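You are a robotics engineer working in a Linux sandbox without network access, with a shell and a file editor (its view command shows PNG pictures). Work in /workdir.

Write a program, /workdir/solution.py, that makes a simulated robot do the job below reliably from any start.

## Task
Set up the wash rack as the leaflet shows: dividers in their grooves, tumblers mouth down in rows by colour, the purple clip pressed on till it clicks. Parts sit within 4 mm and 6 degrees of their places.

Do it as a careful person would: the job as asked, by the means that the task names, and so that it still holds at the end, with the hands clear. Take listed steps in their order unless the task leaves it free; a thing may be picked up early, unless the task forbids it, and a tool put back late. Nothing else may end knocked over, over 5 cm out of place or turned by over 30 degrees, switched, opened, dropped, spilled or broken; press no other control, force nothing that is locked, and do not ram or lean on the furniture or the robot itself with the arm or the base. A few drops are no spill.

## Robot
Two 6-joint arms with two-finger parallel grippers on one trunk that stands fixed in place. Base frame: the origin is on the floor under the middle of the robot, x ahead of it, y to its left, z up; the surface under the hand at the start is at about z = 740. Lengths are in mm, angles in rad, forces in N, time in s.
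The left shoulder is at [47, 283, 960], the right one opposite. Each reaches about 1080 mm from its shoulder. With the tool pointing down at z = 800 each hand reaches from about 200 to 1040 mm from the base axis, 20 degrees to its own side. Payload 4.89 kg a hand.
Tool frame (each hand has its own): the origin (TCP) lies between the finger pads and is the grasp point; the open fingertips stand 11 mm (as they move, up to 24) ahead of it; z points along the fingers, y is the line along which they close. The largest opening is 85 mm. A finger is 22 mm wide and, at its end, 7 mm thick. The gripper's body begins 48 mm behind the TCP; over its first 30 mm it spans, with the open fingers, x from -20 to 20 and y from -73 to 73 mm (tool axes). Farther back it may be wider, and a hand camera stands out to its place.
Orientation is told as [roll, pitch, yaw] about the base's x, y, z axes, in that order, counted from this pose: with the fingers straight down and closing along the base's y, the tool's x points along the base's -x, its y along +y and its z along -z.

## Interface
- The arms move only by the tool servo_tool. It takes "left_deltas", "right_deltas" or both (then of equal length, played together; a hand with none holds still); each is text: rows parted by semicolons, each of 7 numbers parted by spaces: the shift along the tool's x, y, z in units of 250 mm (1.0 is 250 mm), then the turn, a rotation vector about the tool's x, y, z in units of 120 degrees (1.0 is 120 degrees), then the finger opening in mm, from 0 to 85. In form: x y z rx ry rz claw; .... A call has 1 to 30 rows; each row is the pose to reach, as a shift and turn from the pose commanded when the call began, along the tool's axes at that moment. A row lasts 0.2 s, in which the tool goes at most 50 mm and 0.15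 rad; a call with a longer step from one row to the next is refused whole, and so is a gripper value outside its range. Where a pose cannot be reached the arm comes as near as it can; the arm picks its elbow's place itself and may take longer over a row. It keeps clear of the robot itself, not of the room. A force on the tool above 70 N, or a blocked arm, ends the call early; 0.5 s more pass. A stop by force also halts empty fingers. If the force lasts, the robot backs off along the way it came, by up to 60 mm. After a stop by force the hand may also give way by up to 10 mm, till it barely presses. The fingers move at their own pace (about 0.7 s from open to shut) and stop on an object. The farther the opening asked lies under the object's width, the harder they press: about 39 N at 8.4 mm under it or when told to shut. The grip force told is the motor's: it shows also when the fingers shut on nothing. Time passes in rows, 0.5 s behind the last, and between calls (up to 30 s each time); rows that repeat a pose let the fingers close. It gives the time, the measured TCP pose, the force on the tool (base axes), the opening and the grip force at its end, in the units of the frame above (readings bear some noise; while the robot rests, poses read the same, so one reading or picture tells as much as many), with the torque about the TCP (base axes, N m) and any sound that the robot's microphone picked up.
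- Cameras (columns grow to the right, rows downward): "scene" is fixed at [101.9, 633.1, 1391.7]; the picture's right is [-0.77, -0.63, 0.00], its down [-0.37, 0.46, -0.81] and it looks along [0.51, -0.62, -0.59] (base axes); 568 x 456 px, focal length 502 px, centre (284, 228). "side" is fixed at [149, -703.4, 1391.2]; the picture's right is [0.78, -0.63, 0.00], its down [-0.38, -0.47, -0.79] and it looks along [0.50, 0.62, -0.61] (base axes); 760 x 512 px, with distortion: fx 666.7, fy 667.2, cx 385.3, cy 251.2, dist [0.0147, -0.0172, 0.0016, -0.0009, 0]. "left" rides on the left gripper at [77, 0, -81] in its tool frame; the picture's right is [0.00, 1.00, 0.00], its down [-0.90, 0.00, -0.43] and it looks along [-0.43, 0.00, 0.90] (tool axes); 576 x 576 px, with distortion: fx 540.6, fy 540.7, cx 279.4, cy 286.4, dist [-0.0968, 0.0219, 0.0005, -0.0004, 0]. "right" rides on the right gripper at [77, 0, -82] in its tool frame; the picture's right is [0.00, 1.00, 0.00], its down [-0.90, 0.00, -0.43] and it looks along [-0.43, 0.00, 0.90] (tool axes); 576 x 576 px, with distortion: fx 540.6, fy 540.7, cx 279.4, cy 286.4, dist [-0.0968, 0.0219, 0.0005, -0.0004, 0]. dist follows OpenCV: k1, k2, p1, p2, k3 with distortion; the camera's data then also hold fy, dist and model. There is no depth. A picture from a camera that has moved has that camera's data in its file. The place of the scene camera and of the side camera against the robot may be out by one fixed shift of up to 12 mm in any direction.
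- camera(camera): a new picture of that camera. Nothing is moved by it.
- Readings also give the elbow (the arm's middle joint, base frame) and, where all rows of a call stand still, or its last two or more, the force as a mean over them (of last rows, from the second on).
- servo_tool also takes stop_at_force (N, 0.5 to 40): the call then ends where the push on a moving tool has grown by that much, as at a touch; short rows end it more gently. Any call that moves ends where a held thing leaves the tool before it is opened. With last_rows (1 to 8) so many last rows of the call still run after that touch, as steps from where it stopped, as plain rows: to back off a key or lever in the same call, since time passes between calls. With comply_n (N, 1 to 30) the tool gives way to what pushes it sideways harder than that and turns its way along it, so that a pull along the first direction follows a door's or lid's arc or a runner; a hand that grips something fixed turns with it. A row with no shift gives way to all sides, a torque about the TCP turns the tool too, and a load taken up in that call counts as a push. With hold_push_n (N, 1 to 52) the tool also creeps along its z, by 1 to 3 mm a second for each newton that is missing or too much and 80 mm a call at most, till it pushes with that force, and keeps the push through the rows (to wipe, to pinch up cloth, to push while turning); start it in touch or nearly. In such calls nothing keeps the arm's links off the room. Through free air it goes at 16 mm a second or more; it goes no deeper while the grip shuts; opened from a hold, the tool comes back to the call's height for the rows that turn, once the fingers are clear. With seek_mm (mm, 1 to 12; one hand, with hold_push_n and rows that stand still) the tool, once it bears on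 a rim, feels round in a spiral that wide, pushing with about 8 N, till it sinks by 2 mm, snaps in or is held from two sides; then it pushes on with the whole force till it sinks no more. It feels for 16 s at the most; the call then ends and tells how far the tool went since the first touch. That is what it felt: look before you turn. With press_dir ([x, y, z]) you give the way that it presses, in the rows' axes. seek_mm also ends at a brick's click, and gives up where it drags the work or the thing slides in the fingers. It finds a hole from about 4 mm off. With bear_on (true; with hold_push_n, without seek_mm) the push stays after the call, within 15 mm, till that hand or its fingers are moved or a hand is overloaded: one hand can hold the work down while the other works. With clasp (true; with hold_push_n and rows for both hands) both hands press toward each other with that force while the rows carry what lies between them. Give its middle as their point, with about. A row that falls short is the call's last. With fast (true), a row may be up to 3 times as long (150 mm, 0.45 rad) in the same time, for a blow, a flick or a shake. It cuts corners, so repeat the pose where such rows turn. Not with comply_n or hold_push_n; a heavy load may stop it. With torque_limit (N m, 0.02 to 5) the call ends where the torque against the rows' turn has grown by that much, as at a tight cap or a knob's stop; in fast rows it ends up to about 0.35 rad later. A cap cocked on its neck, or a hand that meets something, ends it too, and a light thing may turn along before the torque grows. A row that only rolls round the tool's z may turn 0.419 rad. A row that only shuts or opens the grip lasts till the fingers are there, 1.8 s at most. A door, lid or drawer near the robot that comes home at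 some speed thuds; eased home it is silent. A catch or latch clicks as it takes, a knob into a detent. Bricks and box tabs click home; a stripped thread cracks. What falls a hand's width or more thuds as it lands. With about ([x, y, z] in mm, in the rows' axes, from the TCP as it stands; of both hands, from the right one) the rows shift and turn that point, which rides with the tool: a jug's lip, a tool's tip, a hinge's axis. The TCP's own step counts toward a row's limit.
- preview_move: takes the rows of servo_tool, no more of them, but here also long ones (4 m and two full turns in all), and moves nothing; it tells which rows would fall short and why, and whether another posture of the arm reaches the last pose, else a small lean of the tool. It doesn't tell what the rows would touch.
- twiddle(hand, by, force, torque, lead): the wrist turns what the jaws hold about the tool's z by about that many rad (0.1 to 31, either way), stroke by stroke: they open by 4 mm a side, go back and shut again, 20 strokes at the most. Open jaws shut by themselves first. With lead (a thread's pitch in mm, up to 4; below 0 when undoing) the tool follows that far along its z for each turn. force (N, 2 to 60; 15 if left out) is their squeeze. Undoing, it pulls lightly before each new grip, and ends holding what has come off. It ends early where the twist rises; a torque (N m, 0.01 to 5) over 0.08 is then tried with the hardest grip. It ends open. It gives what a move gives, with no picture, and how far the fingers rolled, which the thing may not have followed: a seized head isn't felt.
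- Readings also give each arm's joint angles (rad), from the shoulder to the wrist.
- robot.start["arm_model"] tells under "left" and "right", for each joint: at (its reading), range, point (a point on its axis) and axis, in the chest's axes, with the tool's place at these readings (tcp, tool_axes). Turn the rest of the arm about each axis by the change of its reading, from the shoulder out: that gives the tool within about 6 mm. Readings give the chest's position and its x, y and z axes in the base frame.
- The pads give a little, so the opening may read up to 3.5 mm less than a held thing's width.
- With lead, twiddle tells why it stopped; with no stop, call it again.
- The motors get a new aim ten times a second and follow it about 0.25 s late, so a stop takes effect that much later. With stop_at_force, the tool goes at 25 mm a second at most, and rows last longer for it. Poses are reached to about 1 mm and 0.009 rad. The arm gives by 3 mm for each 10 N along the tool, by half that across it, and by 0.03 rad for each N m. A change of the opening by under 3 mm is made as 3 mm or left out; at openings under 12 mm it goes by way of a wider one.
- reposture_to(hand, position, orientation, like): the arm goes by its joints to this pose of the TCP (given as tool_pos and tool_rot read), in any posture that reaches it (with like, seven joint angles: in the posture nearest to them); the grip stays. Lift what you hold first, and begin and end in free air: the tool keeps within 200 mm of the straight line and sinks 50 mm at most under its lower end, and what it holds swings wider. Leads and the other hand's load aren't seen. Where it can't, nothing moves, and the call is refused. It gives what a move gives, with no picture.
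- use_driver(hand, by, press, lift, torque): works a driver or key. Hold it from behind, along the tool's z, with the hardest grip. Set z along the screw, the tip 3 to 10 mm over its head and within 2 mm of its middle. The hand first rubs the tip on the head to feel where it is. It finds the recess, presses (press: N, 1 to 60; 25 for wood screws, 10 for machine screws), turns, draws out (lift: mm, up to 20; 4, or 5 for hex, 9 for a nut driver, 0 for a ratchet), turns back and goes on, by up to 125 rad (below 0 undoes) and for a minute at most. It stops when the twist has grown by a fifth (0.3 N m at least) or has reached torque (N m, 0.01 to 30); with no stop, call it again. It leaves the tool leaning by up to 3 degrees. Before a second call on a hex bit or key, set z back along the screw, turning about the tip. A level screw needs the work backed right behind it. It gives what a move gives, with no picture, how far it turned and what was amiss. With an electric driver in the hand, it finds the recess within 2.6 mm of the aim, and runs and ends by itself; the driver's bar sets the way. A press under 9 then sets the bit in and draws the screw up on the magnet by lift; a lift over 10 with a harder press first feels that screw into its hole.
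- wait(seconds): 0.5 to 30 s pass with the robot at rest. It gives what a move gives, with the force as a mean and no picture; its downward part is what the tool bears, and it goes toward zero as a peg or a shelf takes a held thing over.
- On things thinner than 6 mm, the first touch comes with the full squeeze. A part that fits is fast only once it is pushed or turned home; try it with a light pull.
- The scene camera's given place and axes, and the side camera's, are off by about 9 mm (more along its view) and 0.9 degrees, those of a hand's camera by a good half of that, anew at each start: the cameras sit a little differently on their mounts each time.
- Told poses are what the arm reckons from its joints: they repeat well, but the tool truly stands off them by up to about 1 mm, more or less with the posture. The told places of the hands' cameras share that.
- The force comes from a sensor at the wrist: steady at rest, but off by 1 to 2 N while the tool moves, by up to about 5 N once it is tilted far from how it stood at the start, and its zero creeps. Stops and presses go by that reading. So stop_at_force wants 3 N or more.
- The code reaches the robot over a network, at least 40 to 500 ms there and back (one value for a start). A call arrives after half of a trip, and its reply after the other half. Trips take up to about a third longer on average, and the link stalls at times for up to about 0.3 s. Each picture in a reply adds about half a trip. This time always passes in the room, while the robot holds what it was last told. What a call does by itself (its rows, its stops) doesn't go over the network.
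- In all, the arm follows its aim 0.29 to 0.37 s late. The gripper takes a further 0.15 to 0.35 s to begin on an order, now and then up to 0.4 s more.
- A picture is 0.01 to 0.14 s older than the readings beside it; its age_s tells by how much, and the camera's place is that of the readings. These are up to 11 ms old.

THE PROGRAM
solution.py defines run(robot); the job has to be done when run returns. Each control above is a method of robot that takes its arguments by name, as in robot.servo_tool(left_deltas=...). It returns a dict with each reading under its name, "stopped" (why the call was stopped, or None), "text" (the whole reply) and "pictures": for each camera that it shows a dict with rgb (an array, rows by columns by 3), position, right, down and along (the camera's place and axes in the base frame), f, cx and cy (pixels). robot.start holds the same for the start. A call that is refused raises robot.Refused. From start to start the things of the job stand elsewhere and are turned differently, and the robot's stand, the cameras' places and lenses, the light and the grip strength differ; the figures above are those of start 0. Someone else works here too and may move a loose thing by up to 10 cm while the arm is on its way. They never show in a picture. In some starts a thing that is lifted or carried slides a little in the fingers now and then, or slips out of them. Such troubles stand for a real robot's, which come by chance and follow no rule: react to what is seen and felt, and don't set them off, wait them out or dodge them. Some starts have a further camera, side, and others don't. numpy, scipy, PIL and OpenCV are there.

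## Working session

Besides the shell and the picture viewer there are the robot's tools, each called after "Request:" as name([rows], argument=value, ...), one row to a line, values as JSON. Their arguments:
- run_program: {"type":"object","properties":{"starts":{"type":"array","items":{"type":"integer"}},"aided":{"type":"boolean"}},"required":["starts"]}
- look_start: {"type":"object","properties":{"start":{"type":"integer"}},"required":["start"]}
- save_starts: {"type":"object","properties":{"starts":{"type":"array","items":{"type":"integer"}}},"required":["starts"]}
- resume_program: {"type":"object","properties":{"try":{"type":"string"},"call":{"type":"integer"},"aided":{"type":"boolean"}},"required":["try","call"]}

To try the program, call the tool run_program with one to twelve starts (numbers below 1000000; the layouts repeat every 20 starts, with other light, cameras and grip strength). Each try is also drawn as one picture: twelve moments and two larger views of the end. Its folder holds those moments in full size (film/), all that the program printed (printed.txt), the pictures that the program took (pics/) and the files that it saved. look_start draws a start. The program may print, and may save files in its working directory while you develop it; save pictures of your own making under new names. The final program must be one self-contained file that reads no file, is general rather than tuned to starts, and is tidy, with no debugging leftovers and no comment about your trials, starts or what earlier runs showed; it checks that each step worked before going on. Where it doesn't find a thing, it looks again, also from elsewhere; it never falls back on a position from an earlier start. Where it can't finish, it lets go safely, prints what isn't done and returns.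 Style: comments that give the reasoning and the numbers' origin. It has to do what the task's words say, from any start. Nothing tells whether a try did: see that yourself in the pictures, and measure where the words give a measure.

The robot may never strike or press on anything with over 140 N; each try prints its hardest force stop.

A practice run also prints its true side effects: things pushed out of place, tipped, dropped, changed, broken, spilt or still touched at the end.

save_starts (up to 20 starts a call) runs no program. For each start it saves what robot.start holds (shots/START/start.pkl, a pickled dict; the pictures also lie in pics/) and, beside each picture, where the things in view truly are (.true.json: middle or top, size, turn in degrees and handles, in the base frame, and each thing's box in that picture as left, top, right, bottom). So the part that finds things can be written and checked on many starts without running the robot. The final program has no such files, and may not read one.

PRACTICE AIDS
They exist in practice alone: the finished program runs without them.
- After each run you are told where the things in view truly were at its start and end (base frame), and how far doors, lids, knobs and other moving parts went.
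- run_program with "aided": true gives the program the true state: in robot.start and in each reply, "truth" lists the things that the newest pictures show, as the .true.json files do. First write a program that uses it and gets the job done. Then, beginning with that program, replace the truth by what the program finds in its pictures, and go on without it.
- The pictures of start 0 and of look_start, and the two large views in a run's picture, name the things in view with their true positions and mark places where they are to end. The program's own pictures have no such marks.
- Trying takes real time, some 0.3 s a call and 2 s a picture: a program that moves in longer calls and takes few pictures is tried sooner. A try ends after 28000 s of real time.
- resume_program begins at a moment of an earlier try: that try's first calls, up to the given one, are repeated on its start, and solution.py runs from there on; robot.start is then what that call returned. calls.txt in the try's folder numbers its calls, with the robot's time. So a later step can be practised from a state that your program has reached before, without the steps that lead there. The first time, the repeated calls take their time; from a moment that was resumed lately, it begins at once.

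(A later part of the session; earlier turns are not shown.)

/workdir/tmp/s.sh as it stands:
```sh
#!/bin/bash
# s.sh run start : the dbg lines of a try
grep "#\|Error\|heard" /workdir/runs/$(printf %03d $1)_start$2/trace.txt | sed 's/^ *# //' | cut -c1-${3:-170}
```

Request:
run_program(starts=[48,49,60,61,62,63,64,65,66,67,68,69])

```text
start 48: the program ran to its end; ended at 901 s after 458 calls; force stops 0; side effects: none; picture: runs/025_start48/film.png
truly, at the start (base frame, mm): 
truly, at the end (base frame, mm): wash rack middle [725.0, 102.0, 774.0], turned 96.0 degrees; divider middle [728.0, 67.0, 771.0], turned 6.0 degrees; divider middle [690.0, 98.0, 771.0], turned -84.0 degrees; divider middle [721.0, 136.0, 771.0], turned 6.0 degrees; divider middle [760.0, 106.0, 771.0], turned -84.0 degrees; tumbler middle [663.0, 25.0, 789.0], turned -83.0 degrees; tumbler middle [647.0, 164.0, 789.0], turned 19.0 degrees; tumbler middle [656.0, 93.0, 789.0], turned -48.0 degrees; tumbler middle [733.0, 32.0, 789.0], turned -117.0 degrees; tumbler middle [725.0, 101.0, 789.0], turned -45.0 degrees; tumbler middle [718.0, 172.0, 789.0], turned 11.0 degrees; tumbler middle [789.0, 180.0, 789.0], turned -67.0 degrees; tumbler middle [794.0, 109.0, 789.0], turned -113.0 degrees; tumbler middle [802.0, 39.0, 789.0], turned -65.0 degrees; rack clip middle [830.0, 113.0, 802.0], turned -83.0 degrees
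Trouble: the purple clip is not where it was
The rack is set up.

start 49: the program ran to its end; ended at 805 s after 399 calls; force stops 0; side effects: none; picture: runs/025_start49/film.png
truly, at the start (base frame, mm): 
truly, at the end (base frame, mm): wash rack middle [736.0, -80.0, 774.0], turned -85.0 degrees; divider middle [733.0, -45.0, 771.0], turned 5.0 degrees; divider middle [701.0, -84.0, 771.0], turned -85.0 degrees; divider middle [739.0, -115.0, 771.0], turned 5.0 degrees; divider middle [771.0, -76.0, 771.0], turned -85.0 degrees; tumbler middle [806.0, -73.0, 789.0], turned -95.0 degrees; tumbler middle [811.0, -143.0, 789.0], turned -5.0 degrees; tumbler middle [800.0, -5.0, 789.0], turned -70.0 degrees; tumbler middle [742.0, -149.0, 789.0], turned 28.0 degrees; tumbler middle [731.0, -11.0, 789.0], turned -99.0 degrees; tumbler middle [737.0, -80.0, 789.0], turned -56.0 degrees; tumbler middle [660.0, -16.0, 789.0], turned -72.0 degrees; tumbler middle [672.0, -155.0, 789.0], turned -133.0 degrees; tumbler middle [666.0, -86.0, 789.0], turned -82.0 degrees; rack clip middle [630.0, -88.0, 802.0], turned 95.0 degrees
Trouble: the purple clip slipped out of the hand
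The rack is set up.

start 60: the program ran to its end; ended at 748 s after 352 calls; force stops 0; side effects: none; picture: runs/025_start60/film.png
truly, at the start (base frame, mm): 
truly, at the end (base frame, mm): wash rack middle [630.0, 18.0, 774.0], turned 39.0 degrees; divider middle [603.0, -4.0, 771.0], turned -51.0 degrees; divider middle [652.0, -10.0, 771.0], turned 39.0 degrees; divider middle [658.0, 40.0, 771.0], turned -51.0 degrees; divider middle [609.0, 45.0, 771.0], turned 39.0 degrees; tumbler middle [586.0, 73.0, 789.0], turned -78.0 degrees; tumbler middle [640.0, 117.0, 789.0], turned -63.0 degrees; tumbler middle [532.0, 29.0, 789.0], turned -12.0 degrees; tumbler middle [631.0, 18.0, 789.0], turned -111.0 degrees; tumbler middle [575.0, -25.0, 789.0], turned -75.0 degrees; tumbler middle [684.0, 62.0, 789.0], turned -35.0 degrees; tumbler middle [619.0, -80.0, 789.0], turned -106.0 degrees; tumbler middle [728.0, 7.0, 789.0], turned -69.0 degrees; tumbler middle [674.0, -36.0, 789.0], turned -102.0 degrees; rack clip middle [696.0, -64.0, 802.0], turned -141.0 degrees
The rack is set up.

start 61: the program ran to its end; ended at 804 s after 391 calls; force stops 0; side effects: none; picture: runs/025_start61/film.png
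truly, at the start (base frame, mm): 
truly, at the end (base frame, mm): wash rack middle [712.0, 11.0, 774.0], turned -28.0 degrees; divider middle [681.0, 27.0, 771.0], turned 62.0 degrees; divider middle [728.0, 42.0, 771.0], turned -28.0 degrees; divider middle [743.0, -5.0, 771.0], turned 62.0 degrees; divider middle [696.0, -20.0, 771.0], turned -28.0 degrees; tumbler middle [744.0, 73.0, 789.0], turned -22.0 degrees; tumbler middle [807.0, 41.0, 789.0], turned -108.0 degrees; tumbler middle [682.0, 106.0, 789.0], turned 22.0 degrees; tumbler middle [713.0, 12.0, 789.0], turned -93.0 degrees; tumbler middle [650.0, 44.0, 789.0], turned -36.0 degrees; tumbler middle [774.0, -21.0, 789.0], turned -146.0 degrees; tumbler middle [679.0, -49.0, 789.0], turned -14.0 degrees; tumbler middle [742.0, -83.0, 789.0], turned -58.0 degrees; tumbler middle [617.0, -17.0, 789.0], turned -27.0 degrees; rack clip middle [663.0, -82.0, 802.0], turned 153.0 degrees
Trouble: the yellow divider slipped out of the hand
Trouble: the red tumbler was not between the fingers
The rack is set up.

start 62: the program ran to its end; ended at 605 s after 335 calls; force stops 0; side effects: none; picture: runs/025_start62/film.png
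truly, at the start (base frame, mm): 
truly, at the end (base frame, mm): wash rack middle [654.0, -55.0, 774.0], turned 78.0 degrees; divider middle [647.0, -90.0, 771.0], turned -11.0 degrees; divider middle [689.0, -62.0, 771.0], turned -101.0 degrees; divider middle [661.0, -21.0, 771.0], turned -11.0 degrees; divider middle [620.0, -48.0, 771.0], turned -101.0 degrees; tumbler middle [600.0, 28.0, 789.0], turned -49.0 degrees; tumbler middle [587.0, -42.0, 789.0], turned -80.0 degrees; tumbler middle [572.0, -109.0, 789.0], turned -96.0 degrees; tumbler middle [657.0, -55.0, 789.0], turned -77.0 degrees; tumbler middle [642.0, -124.0, 789.0], turned -79.0 degrees; tumbler middle [669.0, 14.0, 789.0], turned -7.0 degrees; tumbler middle [737.0, 0.0, 789.0], turned -3.0 degrees; tumbler middle [723.0, -68.0, 789.0], turned -104.0 degrees; tumbler middle [710.0, -138.0, 789.0], turned -102.0 degrees; rack clip middle [758.0, -76.0, 802.0], turned -101.0 degrees
Trouble: the red tumbler is not where it was
The rack is set up.

start 63: the program ran to its end; ended at 706 s after 346 calls; force stops 0; side effects: none; picture: runs/025_start63/film.png
truly, at the start (base frame, mm): 
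truly, at the end (base frame, mm): wash rack middle [761.0, 49.0, 774.0], turned 126.0 degrees; divider middle [782.0, 21.0, 771.0], turned 36.0 degrees; divider middle [733.0, 29.0, 771.0], turned -54.0 degrees; divider middle [740.0, 78.0, 771.0], turned 36.0 degrees; divider middle [790.0, 70.0, 771.0], turned -54.0 degrees; tumbler middle [705.0, 8.0, 789.0], turned -21.0 degrees; tumbler middle [663.0, 63.0, 789.0], turned -156.0 degrees; tumbler middle [747.0, -49.0, 789.0], turned -14.0 degrees; tumbler middle [721.0, 105.0, 789.0], turned -116.0 degrees; tumbler middle [802.0, -7.0, 789.0], turned -41.0 degrees; tumbler middle [761.0, 50.0, 789.0], turned -94.0 degrees; tumbler middle [859.0, 35.0, 789.0], turned -49.0 degrees; tumbler middle [776.0, 148.0, 789.0], turned -34.0 degrees; tumbler middle [818.0, 91.0, 789.0], turned -83.0 degrees; rack clip middle [846.0, 112.0, 802.0], turned -54.0 degrees
The rack is set up.

start 64: the program ran to its end; ended at 749 s after 417 calls; force stops 0; side effects: tr clip on the floor; picture: runs/025_start64/film.png
truly, at the start (base frame, mm): 
truly, at the end (base frame, mm): 
Trouble: the purple clip slipped out of the hand
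Trouble: one purple clip is nowhere to be seen
Trouble: one purple clip is nowhere to be seen
Trouble: one purple clip is nowhere to be seen
Trouble: one purple clip is nowhere to be seen
Trouble: one purple clip is nowhere to be seen
Not done: purple clip, red tumbler, red tumbler, red tumbler, green tumbler, green tumbler, green tumbler, orange tumbler, orange tumbler, orange tumbler, the clip's click

start 65: the program ran to its end; ended at 751 s after 411 calls; force stops 0; side effects: none; picture: runs/025_start65/film.png
truly, at the start (base frame, mm): 
truly, at the end (base frame, mm): wash rack middle [655.0, 99.0, 774.0], turned 41.0 degrees; divider middle [629.0, 75.0, 771.0], turned -49.0 degrees; divider middle [678.0, 72.0, 771.0], turned 41.0 degrees; divider middle [681.0, 122.0, 771.0], turned -48.0 degrees; divider middle [632.0, 125.0, 771.0], turned 42.0 degrees; tumbler middle [557.0, 105.0, 789.0], turned -79.0 degrees; tumbler middle [660.0, 198.0, 789.0], turned 13.0 degrees; tumbler middle [609.0, 152.0, 789.0], turned -15.0 degrees; tumbler middle [708.0, 145.0, 789.0], turned -100.0 degrees; tumbler middle [603.0, 53.0, 789.0], turned -69.0 degrees; tumbler middle [655.0, 99.0, 789.0], turned -83.0 degrees; tumbler middle [649.0, -1.0, 789.0], turned -141.0 degrees; tumbler middle [701.0, 47.0, 789.0], turned 177.0 degrees; tumbler middle [755.0, 92.0, 789.0], turned 57.0 degrees; rack clip middle [725.0, 20.0, 802.0], turned -139.0 degrees; divider holder middle [665.0, 412.0, 751.0], turned -116.0 degrees
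Trouble: the yellow divider slipped out of the hand
Trouble: the orange tumbler was not between the fingers
Trouble: the orange tumbler slipped out of the hand
The rack is set up.

start 66: the program ran to its end; ended at 732 s after 378 calls; force stops 0; side effects: none; picture: runs/025_start66/film.png
truly, at the start (base frame, mm): 
truly, at the end (base frame, mm): wash rack middle [838.0, 70.0, 774.0], turned -164.0 degrees; divider middle [871.0, 80.0, 771.0], turned -74.0 degrees; divider middle [828.0, 103.0, 771.0], turned 16.0 degrees; divider middle [804.0, 60.0, 771.0], turned -74.0 degrees; divider middle [847.0, 36.0, 771.0], turned 16.0 degrees; tumbler middle [858.0, 2.0, 789.0], turned -111.0 degrees; tumbler middle [790.0, -17.0, 789.0], turned -57.0 degrees; tumbler middle [926.0, 21.0, 789.0], turned -63.0 degrees; tumbler middle [772.0, 51.0, 789.0], turned -21.0 degrees; tumbler middle [907.0, 90.0, 789.0], turned -105.0 degrees; tumbler middle [839.0, 70.0, 789.0], turned -35.0 degrees; tumbler middle [752.0, 118.0, 789.0], turned -16.0 degrees; tumbler middle [819.0, 139.0, 789.0], turned -42.0 degrees; tumbler middle [887.0, 158.0, 789.0], turned -41.0 degrees; rack clip middle [809.0, 172.0, 802.0], turned 16.0 degrees
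Trouble: the green tumbler was not between the fingers
The rack is set up.

start 67: the program ran to its end; ended at 658 s after 358 calls; force stops 0; side effects: none; picture: runs/025_start67/film.png
truly, at the start (base frame, mm): 
truly, at the end (base frame, mm): wash rack middle [812.0, 79.0, 774.0], turned -9.0 degrees; divider middle [777.0, 85.0, 771.0], turned -99.0 degrees; divider middle [806.0, 44.0, 771.0], turned -9.0 degrees; divider middle [846.0, 74.0, 771.0], turned -99.0 degrees; divider middle [817.0, 114.0, 771.0], turned -8.0 degrees; tumbler middle [823.0, 149.0, 789.0], turned -99.0 degrees; tumbler middle [892.0, 138.0, 789.0], turned -130.0 degrees; tumbler middle [754.0, 159.0, 789.0], turned -75.0 degrees; tumbler middle [812.0, 80.0, 789.0], turned -77.0 degrees; tumbler middle [744.0, 91.0, 789.0], turned -100.0 degrees; tumbler middle [882.0, 68.0, 789.0], turned -60.0 degrees; tumbler middle [801.0, 11.0, 789.0], turned 14.0 degrees; tumbler middle [870.0, 0.0, 789.0], turned -55.0 degrees; tumbler middle [732.0, 21.0, 789.0], turned 10.0 degrees; rack clip middle [796.0, -26.0, 802.0], turned -9.0 degrees
The rack is set up.

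start 68: the program ran to its end; ended at 972 s after 469 calls; force stops 0; side effects: none; picture: runs/025_start68/film.png
truly, at the start (base frame, mm): 
truly, at the end (base frame, mm): wash rack middle [725.0, 102.0, 774.0], turned 96.0 degrees; divider middle [728.0, 66.0, 771.0], turned 6.0 degrees; divider middle [690.0, 97.0, 771.0], turned -84.0 degrees; divider middle [721.0, 136.0, 771.0], turned 6.0 degrees; divider middle [759.0, 106.0, 771.0], turned -84.0 degrees; tumbler middle [663.0, 24.0, 789.0], turned -82.0 degrees; tumbler middle [649.0, 164.0, 789.0], turned 8.0 degrees; tumbler middle [655.0, 93.0, 789.0], turned -48.0 degrees; tumbler middle [731.0, 31.0, 789.0], turned -118.0 degrees; tumbler middle [725.0, 101.0, 789.0], turned -52.0 degrees; tumbler middle [717.0, 171.0, 789.0], turned 17.0 degrees; tumbler middle [787.0, 178.0, 789.0], turned -66.0 degrees; tumbler middle [794.0, 109.0, 789.0], turned -113.0 degrees; tumbler middle [802.0, 38.0, 789.0], turned -60.0 degrees; rack clip middle [830.0, 113.0, 802.0], turned -83.0 degrees
Trouble: the red tumbler slipped out of the hand
Trouble: the green tumbler slipped out of the hand
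Trouble: the green tumbler slipped out of the hand
The rack is set up.

start 69: the program ran to its end; ended at 832 s after 396 calls; force stops 0; side effects: none; picture: runs/025_start69/film.png
truly, at the start (base frame, mm): 
truly, at the end (base frame, mm): wash rack middle [736.0, -79.0, 774.0], turned -85.0 degrees; divider middle [733.0, -44.0, 771.0], turned 5.0 degrees; divider middle [701.0, -82.0, 771.0], turned -85.0 degrees; divider middle [739.0, -114.0, 771.0], turned 5.0 degrees; divider middle [771.0, -77.0, 771.0], turned -85.0 degrees; tumbler middle [806.0, -73.0, 789.0], turned -95.0 degrees; tumbler middle [812.0, -142.0, 789.0], turned -5.0 degrees; tumbler middle [800.0, -5.0, 789.0], turned -72.0 degrees; tumbler middle [743.0, -150.0, 789.0], turned 28.0 degrees; tumbler middle [731.0, -9.0, 789.0], turned -107.0 degrees; tumbler middle [736.0, -77.0, 789.0], turned -57.0 degrees; tumbler middle [660.0, -16.0, 789.0], turned -72.0 degrees; tumbler middle [673.0, -155.0, 789.0], turned -133.0 degrees; tumbler middle [667.0, -85.0, 789.0], turned -82.0 degrees; rack clip middle [630.0, -88.0, 802.0], turned 95.0 degrees
Trouble: the purple clip is not where it was
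The rack is set up.
```

```bash
cd /workdir && grep -B22 "clip slipped" runs/025_start64/trace.txt | grep -v PIC | cut -c1-200 | tail -18; bash tmp/s.sh 25 64 120 | grep -A1 "hunt purple" | head -3; echo; bash tmp/s.sh 25 65 175 | grep -v "^rack" | sed -n '4,32p'
```

```text
   #   earlier blue [ 0.15  0.19 -0.55] 0.86
   #   earlier blue [ 0.08 -0.06 -0.36] 0.83
   = STATE 125
126 228.8 servo l [485.0, 362.3, 1091.3] [-0.004, -0.002, 0.185] F [0.4, -0.9, 0.7] gap 84.7 0.0  
   # stock [] 9
   # shift purple 3.83 [ 0.68 -0.18 -0.71] [ 0.35 -0.61 -0.71] [612.78 326.77 758.79] [0. 0. 1.]
128 232.7 servo l [592.3, 392.6, 872.3] [0.005, -0.78, -0.26] F [-0.2, -1.6, 1.9] gap 60.0 0.1  
129 235.6 servo l [593.3, 392.3, 824.9] [-0.004, -0.787, -0.255] F [0.2, -2.3, 1.2] gap 60.0 0.0 {'stop_at_force': 6} 
130 236.8 servo l [593.2, 391.1, 825.1] [-0.001, -0.785, -0.255] F [0.5, -2.1, 1.3] gap 60.0 0.1  
   # aim [-0.01 -0.25  0.29] 0.99
132 238.2 servo l [594.3, 392.1, 805.5] [-0.002, -0.785, -0.266] F [1.0, -1.3, 1.4] gap 60.0 0.0  
133 239.4 servo l [593.2, 391.2, 805.4] [0.011, -0.784, -0.265] F [0.2, -1.4, 1.7] gap 60.0 0.0  
134 240.6 servo l [593.2, 392.5, 805.6] [-0.002, -0.785, -0.255] F [0.1, -1.2, 1.2] gap 60.0 0.0  
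135 243.4 servo l [593.6, 391.3, 765.1] [0.0, -0.785, -0.257] F [1.1, -1.4, 2.5] gap 60.0 0.0 {'stop_at_force': 5} 
136 245.4 servo l [593.6, 391.4, 765.1] [0.0, -0.785, -0.257] F [1.3, -1.5, 2.3] gap 40.1 27.6  
137 248.4 servo l [594.2, 391.1, 870.5] [0.0, -0.785, -0.257] F [0.7, -1.7, 0.1] gap 40.1 27.7  
138 251.1 servo l [597.8, 373.2, 893.0] [-0.691, -0.26, 0.723] F [-0.3, -1.2, 0.8] gap 0.0 22.4  ['heard: thud, thud', 'stopped in row 10 (left hand): the held thing left the tool; the commanded pose 
   # TROUBLE the purple clip slipped out of the hand
hunt purple [690.18 327.82 739.53] [array([606., 383., 770.])]
locate (array([612.78, 386.77, 746.55]), array([-1., -0., -0.]), array([ 0.,  0., -1.])) 0.9808795411089866
--

stock [('red', [529.0, -284.0], 1.0), ('red', [536.0, -193.0], 1.0), ('red', [667.0, -191.0], 1.0), ('green', [766.0, -209.0], 0.98), ('green', [641.0, -103.0], 0.97), ('green
stock [('blue', [655.0, 389.0], 1.0), ('blue', [698.0, 479.0], 0.97), ('yellow', [633.0, 344.0], 0.99), ('yellow', [677.0, 434.0], 0.95)] 0
stock [('blue', [655.0, 389.0], 0.98), ('blue', [698.0, 479.0], 0.97), ('yellow', [633.0, 344.0], 0.99), ('yellow', [677.0, 434.0], 0.95)] 0
hunt purple [594.03 379.39 739.25] [array([488., 387., 769.])]
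locate (array([490.45, 388.85, 758.33]), array([-0.  ,  0.01,  1.  ]), array([-0.99, -0.12, -0.  ])) 0.9699499165275459
plan blue 0.28 left [ 0.  0. -1.] [ 0.  0. -1.] [ 0.    0.   46.16] 28
aim [ 0.21  0.62 -0.2 ] 0.9
seat (0, 0, 0) [ 0.51 -0.22 -0.2 ]
placed blue [ 0.74 -0.59 -0.25] 0.87
stock [('blue', [654.0, 389.0], 0.99), ('yellow', [633.0, 344.0], 0.99), ('yellow', [677.0, 434.0], 0.9)] 0
plan blue 0.43 left [ 0.  0. -1.] [ 0.  0. -1.] [ 0.    0.   46.16] 28
aim [-0.45  0.32 -0.19] 0.95
seat (0, 0, 0) [-0.35  0.59 -0.18]
placed blue [-0.81 -0.92  0.92] 0.81
  earlier blue [-0.2  -0.81  0.91] 0.89
stock [('yellow', [677.0, 434.0], 0.97), ('yellow', [633.0, 344.0], 0.97)] 0
plan yellow 0.26 left [ 0.  0. -1.] [ 0.  0. -1.] [ 0.    0.   46.16] 28
aim [-0.7   0.37 -0.22] 0.96
TROUBLE the yellow divider slipped out of the hand
hunt yellow [631.8 343.9 739.7] [array([623., 351., 770.])]
locate (array([630.87, 345.77, 771.92]), array([-0.,  0.,  1.]), array([-0.9 ,  0.44, -0.  ])) 0.9636363636363636
stock [('yellow', [677.0, 434.0], 0.99)] 0
stock [] 9
plan yellow 0.26 left [-0. -0. -1.] [ 0.  0. -1.] [ 0.    0.   46.16] 28
aim [-0.35  0.15  0.02] 0.94
seat (0, 0, 0) [-0.19  0.12  4.83]
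placed yellow [ 0.18 -0.79 -0.3 ] 0.88
  earlier blue [-0.76 -0.73  0.46] 0.87
  earlier blue [-0.14 -0.74  0.63] 0.87
```

```bash
cd /workdir && wc -l src/*.py && cat build.py && cat src/a_head.py
```

```text
  302 src/a_head.py
  489 src/b_vision.py
  261 src/c_motion.py
  587 src/d_job.py
 1639 total
import sys,glob,pickle
# build.py [final | resume RUN START CALL | extra.py ...]
src=''.join(open(f).read() for f in sorted(glob.glob('/workdir/src/*.py'))); A=sys.argv[1:]
if A[:1]==['resume']:
    S=pickle.load(open('/workdir/runs/%03d_start%s/states.pkl'%(int(A[1]),A[2]),'rb'))[int(A[3])]; S['n']=int(A[3])
    src+='\nRESUME = '+repr(S)+'\n'; A=A[4:]
if A!=['final']:
    src+='\n\n'+''.join(open(f).read() for f in A)+open('/workdir/tmp/hook.py').read()
open('/workdir/solution.py','w').write(src)
import collections
import contextlib
import copy
import functools
import itertools

import cv2
import numpy as np
from scipy.spatial.transform import Rotation

EX, EY, EZ = np.eye(3)

RACK_HALF, RACK_WALL, RACK_HEIGHT, RACK_FLOOR = 109.0, 6.0, 62.0, 5.7
GRID_PITCH, GRID_HOLE = 15.75, 9.7
GROOVE = 35.0
NUB = 24.0
TABLE_GUESS = 740.0

CAMERA_AT = np.array([76.8, 0.0, -81.6])
CAMERA_TILT = np.radians(25.45)
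MOUNT_SPREAD = np.array([4, 4, 7, 8, 8, 8.0])

HUES = {"red": (-22, 20, 0.25), "orange": (-64, -24, 0.40), "yellow": (-100, -70, 0.42),
        "green": (-175, -125, 0.15), "blue": (105, 150, 0.20), "purple": (45, 88, 0.25)}
BEIGE = np.float32([0.5, -0.87])


def unit(v):
    return np.asarray(v, float) / np.linalg.norm(v)


def turn(axis, angle):
    return Rotation.from_rotvec(unit(axis) * angle).as_matrix()


class Pose:
    """A rigid frame: origin p and axes R (as columns)."""

    def __init__(self, p=(0, 0, 0), R=np.eye(3)):
        self.p, self.R = np.array(p, float), np.array(R, float)

    def __mul__(self, other):
        return Pose(self(other.p), self.R @ other.R)

    def __call__(self, points):
        return np.asarray(points, float) @ self.R.T + self.p

    def inv(self):
        return Pose(-self.R.T @ self.p, self.R.T)

    def shifted(self, by):
        return Pose(self.p + by, self.R)

    def nudged(self, step):
        """Moved along (mm) and about (mrad) its own axes."""
        return self * Pose(step[:3], Rotation.from_rotvec(np.asarray(step[3:]) / 1000).as_matrix())

    def gap_to(self, other):
        """Distance (mm) and angle (rad) to another pose."""
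        return np.linalg.norm(other.p - self.p), Rotation.from_matrix(self.R.T @ other.R).magnitude()


MOUNT = Pose(CAMERA_AT, turn(EY, -CAMERA_TILT) @ np.array([EY, -EX, EZ]).T)


def box(x0, x1, y0, y1, z0, z1):
    return np.array(list(itertools.product((x0, x1), (y0, y1), (z0, z1))), float)


def lattice(low, high, spacing):
    """Points that fill a box between two corners."""
    ticks = [np.linspace(a, b, 2 + int(abs(b - a) / spacing)) for a, b in zip(low, high)]
    return np.array(list(itertools.product(*ticks)))


def cone(profile):
    angles = np.linspace(0, 2 * np.pi, 48, endpoint=False)
    return np.array([(r * np.cos(a), r * np.sin(a), z) for z, r in profile for a in angles])


TUMBLER_HEIGHT, MOUTH_RADIUS, FOOT_RADIUS = 86.0, 28.75, 21.67
DIVIDER_HALF, DIVIDER_HEIGHT, STAND_FLOOR = 101.5, 52.0, 6.5
CLIP_HALF = 18.0
ON_LEVEL = np.array([10, 10, 0, 0, 0, 100.0])
FREE = np.array([10, 10, 10, 200, 200, 200.0])


DOWN = np.diag([-1.0, 1.0, -1.0])


def hand_axes(yaw, lean=0.0):
    """Tool axes for a yaw and a lean about the closing line; with a positive lean the camera is on the low side."""
    return turn(EZ, yaw) @ turn(EY, -lean) @ DOWN


def tip_reach(gap):
    """How far the fingertips stand ahead of the TCP: 11 mm open, 24 mm shut, on the arc of the links."""
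    return float(np.interp(gap, [0, 20, 40, 55, 70, 85], [24.2, 24.0, 22.3, 19.8, 16.2, 11.0]))


def spins(count):
    return [Pose(R=turn(EZ, 2 * np.pi * k / count)) for k in range(count)]


class Block:
    """An obstacle: a box between two corners of its frame, its sides padded by a radius that may taper upwards."""

    def __init__(self, pose, low, high, radii=(0, 0)):
        self.back, self.radii = pose.inv(), radii
        self.middle, self.half = np.add(low, high) / 2, np.abs(np.subtract(high, low)) / 2

    def distance(self, points):
        local = self.back(points) - self.middle
        beyond = np.abs(local) - self.half
        radius = np.interp(local[:, 2], [-self.half[2], self.half[2]], self.radii)
        aside = np.hypot(*beyond[:, :2].clip(0).T) - radius
        return np.hypot(aside.clip(0), beyond[:, 2].clip(0))

    def hides(self, points, eye):
        """Which points lie more than 3 mm behind the block as seen from the eye."""
        half = self.half + 0.95 * np.mean(self.radii) * np.array([1, 1, 0])
        eye = self.back(eye) - self.middle
        rays = self.back(points) - self.middle - eye + 1e-9
        a, b = (-half - eye) / rays, (half - eye) / rays
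        enters, leaves = np.minimum(a, b).max(1), np.maximum(a, b).min(1)
        return (enters < leaves) & (enters < 1 - 3 / np.linalg.norm(rays, axis=1))


def rack_blocks(rack):
    inner = RACK_HALF - RACK_WALL
    return ([Block(rack * spin, (inner, -RACK_HALF, 0), (RACK_HALF, RACK_HALF, RACK_HEIGHT)) for spin in spins(4)]
            + [Block(rack, (inner, y - 3.5, RACK_HEIGHT), (RACK_HALF, y + 3.5, RACK_HEIGHT + 6)) for y in (-NUB, NUB)]
            + [Block(rack, (-inner, -inner, 0), (inner, inner, RACK_FLOOR))])


def stand_blocks(slots):
    """The dividers' stand, from the poses in which they stood in it: its floor, and the lugs at each slot."""
    blocks = []
    for slot in slots:
        beside = [y for _, y, _ in slot.inv()([other.p for other in slots]) if abs(y) < 60]
        blocks += [Block(slot, (-90, min(beside) - 13, -STAND_FLOOR), (90, max(beside) + 13, 0)),
                   *(Block(slot, (66 * side, -8, 0), (83 * side, 8, 15)) for side in (-1, 1))]
    return blocks


class Grasp:
    """A tool pose in a part's frame, given by where the middle of the fingertips' ends comes when they are shut."""

    def __init__(self, tips, axes, width, play, cost=0.0):
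        self.pose = Pose(tips - tip_reach(width) * axes[:, 2], axes)
        self.width, self.opening, self.cost = width, width + play, cost


def leaning_grasp(lowest, yaw, lean, width, play, cost=0.0):
    """A grasp from above whose pads lie across the part's z axis and reach down to the height lowest."""
    axes = hand_axes(yaw, lean)
    pad = (lowest + 11 * (abs(np.cos(lean)) + abs(np.sin(lean)))) * EZ
    return Grasp(pad + 11 * axes[:, 2], axes, width, play, cost)


class Part:
    """A part, with the pose in which it was last seen."""

    def __init__(self, colour, pose=None):
        self.colour, self.pose, self.standing = colour, pose, False
        self.points = np.vstack(self.solid)
        self.middle = (self.points.min(0) + self.points.max(0)) / 2

    @property
    def centre(self):
        return self.pose(self.middle)

    @property
    def upright(self):
        return self.pose.R[2, 2] > 0.97

    def block(self):
        return Block(self.pose, self.points.min(0), self.points.max(0))

    def turned(self, pose, rotation):
        """The pose turned about the part's middle and its own axes."""
        return pose * Pose(self.middle, rotation) * Pose(-self.middle)

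    def tidy_pose(self, table):
        """Takes the scatter out of a measured pose: within 4 degrees of standing or lying, the part does just that."""
        self.pose = max((self.pose * spin for spin in self.symmetry), key=lambda pose: pose.R[2] @ self.lying[2])
        for up in (EZ, self.lying[2]):
            if self.pose.R[2] @ up > np.cos(0.07):
                self.pose = self.turned(self.pose, Rotation.align_vectors(self.pose.R[2], up)[0].as_matrix())
        self.pose = self.pose.shifted(max(0, table - self.pose(self.points)[:, 2].min()) * EZ)

    def ways(self):
        """Level directions in which to push the part: along its own axes or nearly, so that it does not roll off."""
        axes = self.pose.R.T[[2] if isinstance(self, Tumbler) else [0, 1, 2]]
        skews = (0,) if isinstance(self, Divider) else (0, -0.45, 0.45)
        return [turn(EZ, skew) @ unit(side * axis * [1, 1, 0]) for skew in skews
                for axis in axes if abs(axis[2]) < 0.7 for side in (1, -1)]

    def resting(self, spot, axes):
        """The pose with these axes in which the part's middle is over a spot and its lowest point level with it."""
        lowest = ((self.points - self.middle) @ axes[2]).min()
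        return Pose(spot - lowest * EZ, axes) * Pose(-self.middle)


class Tumbler(Part):
    """Origin in the middle of the mouth, z towards the foot."""
    solid = [cone([(0, MOUTH_RADIUS), (76, 22.65), (TUMBLER_HEIGHT, FOOT_RADIUS)])]
    probe = cone([(2, MOUTH_RADIUS - 1), (TUMBLER_HEIGHT - 2, FOOT_RADIUS - 1)])[::3]
    name, spacing, view_distance, least_area = "tumbler", 2.5, 300, 900
    symmetry, lookalikes = spins(24), [np.eye(3), turn(EX, np.pi)]
    hover, entered, slack, force, proud = 86, 0, 22, 4, 0
    shifts = [(0, 0, 0), (2.5, 0, 0), (-2.5, 0, 0), (0, 2.5, 0), (0, -2.5, 0)]
    lying = turn(EY, -np.pi / 2 - np.arctan(6.1 / 76))

    def block(self):
        return Block(self.pose, (0, 0, 0), (0, 0, TUMBLER_HEIGHT), (MOUTH_RADIUS, FOOT_RADIUS))

    def grasps(self, pose):
        up = pose.R[2]
        if up[2] > 0.97:
            return [leaning_grasp(TUMBLER_HEIGHT - 26, yaw, lean, 47, play, (25 - play) / 10) for play in (25, 12)
                    for lean in np.radians([0, -10, 10, -20, 20, -28, 28, -36]) for yaw in np.radians(np.arange(0, 360, 15))]
        level = np.arctan2(up[1], up[0]) + np.array([0, np.pi])
        return [leaning_grasp(lowest, yaw, lean, width, 20, cost)
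                for lean in np.radians(np.arange(-150, 151, 7.5)) for yaw in level
                for lowest, width, cost in ((TUMBLER_HEIGHT - 26, 47, 0.3), (40, 50, 0), (20, 53, 1))]


class Divider(Part):
    """Origin in the middle of the lower edge, x along it, z up; blue ones are notched above, yellow ones below."""
    probe = np.array([(x, 0, z) for x in np.linspace(-100, 100, 12) for z in (1.5, 26, 50.5)])
    name, spacing, view_distance, least_area = "divider", 1.5, 370, 500
    symmetry, lookalikes = spins(2), [np.eye(3), turn(EX, np.pi)]
    hover, entered, slack, force, proud = 68, 44, 44, 6, 0
    shifts = [(x, 0, 0) for x in (0, 2.5, -2.5, 5, -5)]
    lying = turn(EX, np.pi / 2)

    def __init__(self, colour, pose=None):
        end, inner, outer = DIVIDER_HALF, GROOVE - 2.75, GROOVE + 2.75
        tab = [(outer, 20), (outer, 47.5), (outer + 3, 52), (end - 2, 52), (end, 50), (end, 20)]
        halves = [[(end - 2, 0), (end, 2), (end, 26)], [(inner, 20), (inner, 47.5), (inner - 3, 52)]]
        shapes = [tab, [(-x, z) for x, z in tab], *(half + [(-x, z) for x, z in half] for half in halves)]
        self.solid = [np.array([(x, y, z if colour == "blue" else DIVIDER_HEIGHT - z) for x, z in shape for y in (-2, 2)])
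                      for shape in shapes]
        super().__init__(colour, pose)

    def grasps(self, pose):
        """By the faces over the upper edge, best in the middle and deep."""
        return [Grasp([x, 0, DIVIDER_HEIGHT - depth], hand_axes(yaw, lean), 4, play,
                      abs(x) / 25 + (30 - depth) / 8 + (24 - play) / 8 + 3 * abs(lean))
                for x in (0, -15, 15, -55, 55, -70, 70, -82, 82) for depth in (30, 20, 13) for play in (24, 13)
                for yaw in (0, np.pi) for lean in (0, -0.25, 0.25)]

    def edge_grasps(self, pose):
        """Across the long edges of one that lies; best near an end, so that the middle is left to the other hand.

        Where it lies at a slant, the hand may stand more upright than it, as far as the pads' friction holds.
        """
        slant, grasps = np.arctan2(pose.R[2, 2], pose.R[2, 1]), []
        for roll in {0, *(share * slant for share in (0.5, 0.8, 1) if 0.1 < share * abs(slant) < 0.55)}:
            rolled = turn(EX, roll) @ self.lying.T
            width = DIVIDER_HEIGHT * np.cos(roll) + 4 * abs(np.sin(roll))
            for x, depth, play, yaw, lean in itertools.product((-18, 18, -56, 56, -72, 72, -88, 88), (10, 5, 1.5, 0), (18, 9),
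                                                               (0, np.pi), (0, -0.15, 0.15, -0.3, 0.3)):
                down = depth + DIVIDER_HEIGHT / 2 * abs(np.sin(roll)) - 11 * abs(np.sin(lean))
                cost = abs(abs(x) - 56) / 30 + 6 / (1 + depth) + (18 - play) / 8 + 10 * abs(lean) + 6 * abs(roll)
                grasps.append(Grasp(self.middle + x * EX - down * rolled[:, 2], rolled @ hand_axes(yaw, lean), width, play, cost))
        return grasps


class Clip(Part):
    """Origin in the middle, y along the slot, z towards the back."""
    solid = [np.vstack([box(-6.7, 6.7, -18.8, 18.8, 1, 17), box(-5.6, 5.6, -19.9, 19.9, 1, 17),
                        box(-5.6, 5.6, -18.8, 18.8, 1, CLIP_HALF)]),
             *(np.vstack([box(3.25, 6.8, -20, 20, -15.2, 1), box(6, 6.8, -20, 20, -CLIP_HALF, 1)]) * [side, 1, 1]
               for side in (-1, 1))]
    probe = np.array(list(itertools.product((-5.5, 5.5), (-18.5, 0, 18.5), (-17, 0, 17))))
    name, spacing, view_distance, least_area = "clip", 1.0, 200, 250
    symmetry = spins(2)
    hover, entered, slack, force, proud = 27, 15, 2.5, 8, 5
    shifts = [(0, 0, 0), (1.2, 0, 0), (-1.2, 0, 0), (0, 2, 0), (0, -2, 0), (2.5, 0, 0), (-2.5, 0, 0)]
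    lookalikes = [turn(EX, k * np.pi / 2) for k in range(4)]
    lying = turn(EY, -np.pi / 2)

    def grasps(self, pose):
        up = pose.R[2]
        leans, yaws = np.radians(np.arange(-157.5, 158, 7.5)), (0, np.pi)
        if abs(up[0]) > 0.8:
            grasps = []
            for axes in (hand_axes(yaw, lean) for lean in leans for yaw in yaws):
                edge = axes[:, 0] * np.sign(axes[:, 0] @ up + 1e-6)
                corner = -5 * up + (6 - 8 * edge[2] - 8 * axes[2, 2] * (axes[2, 2] > 0)) * EZ
                grasps.append(Grasp(corner + 11 * edge, axes, 39.5, 20))
            return grasps
        top = unit(up * [0, 1, 1])
        pinch = top * ((self.points @ top).max() - 11)
        return ([leaning_grasp(-6, yaw + np.pi / 2, lean, 13, 22) for lean in leans for yaw in yaws]
                + [leaning_grasp(2, yaw, lean, 39.5, 20, 2) for lean in leans for yaw in yaws]
                + [Grasp(pinch + aside * np.cross(top, y), np.array([np.cross(top, y), y, -top]).T, 13, 9, 4)
                   for y in (EX, -EX) for aside in (0, -7, 7, -14, 14)])
```

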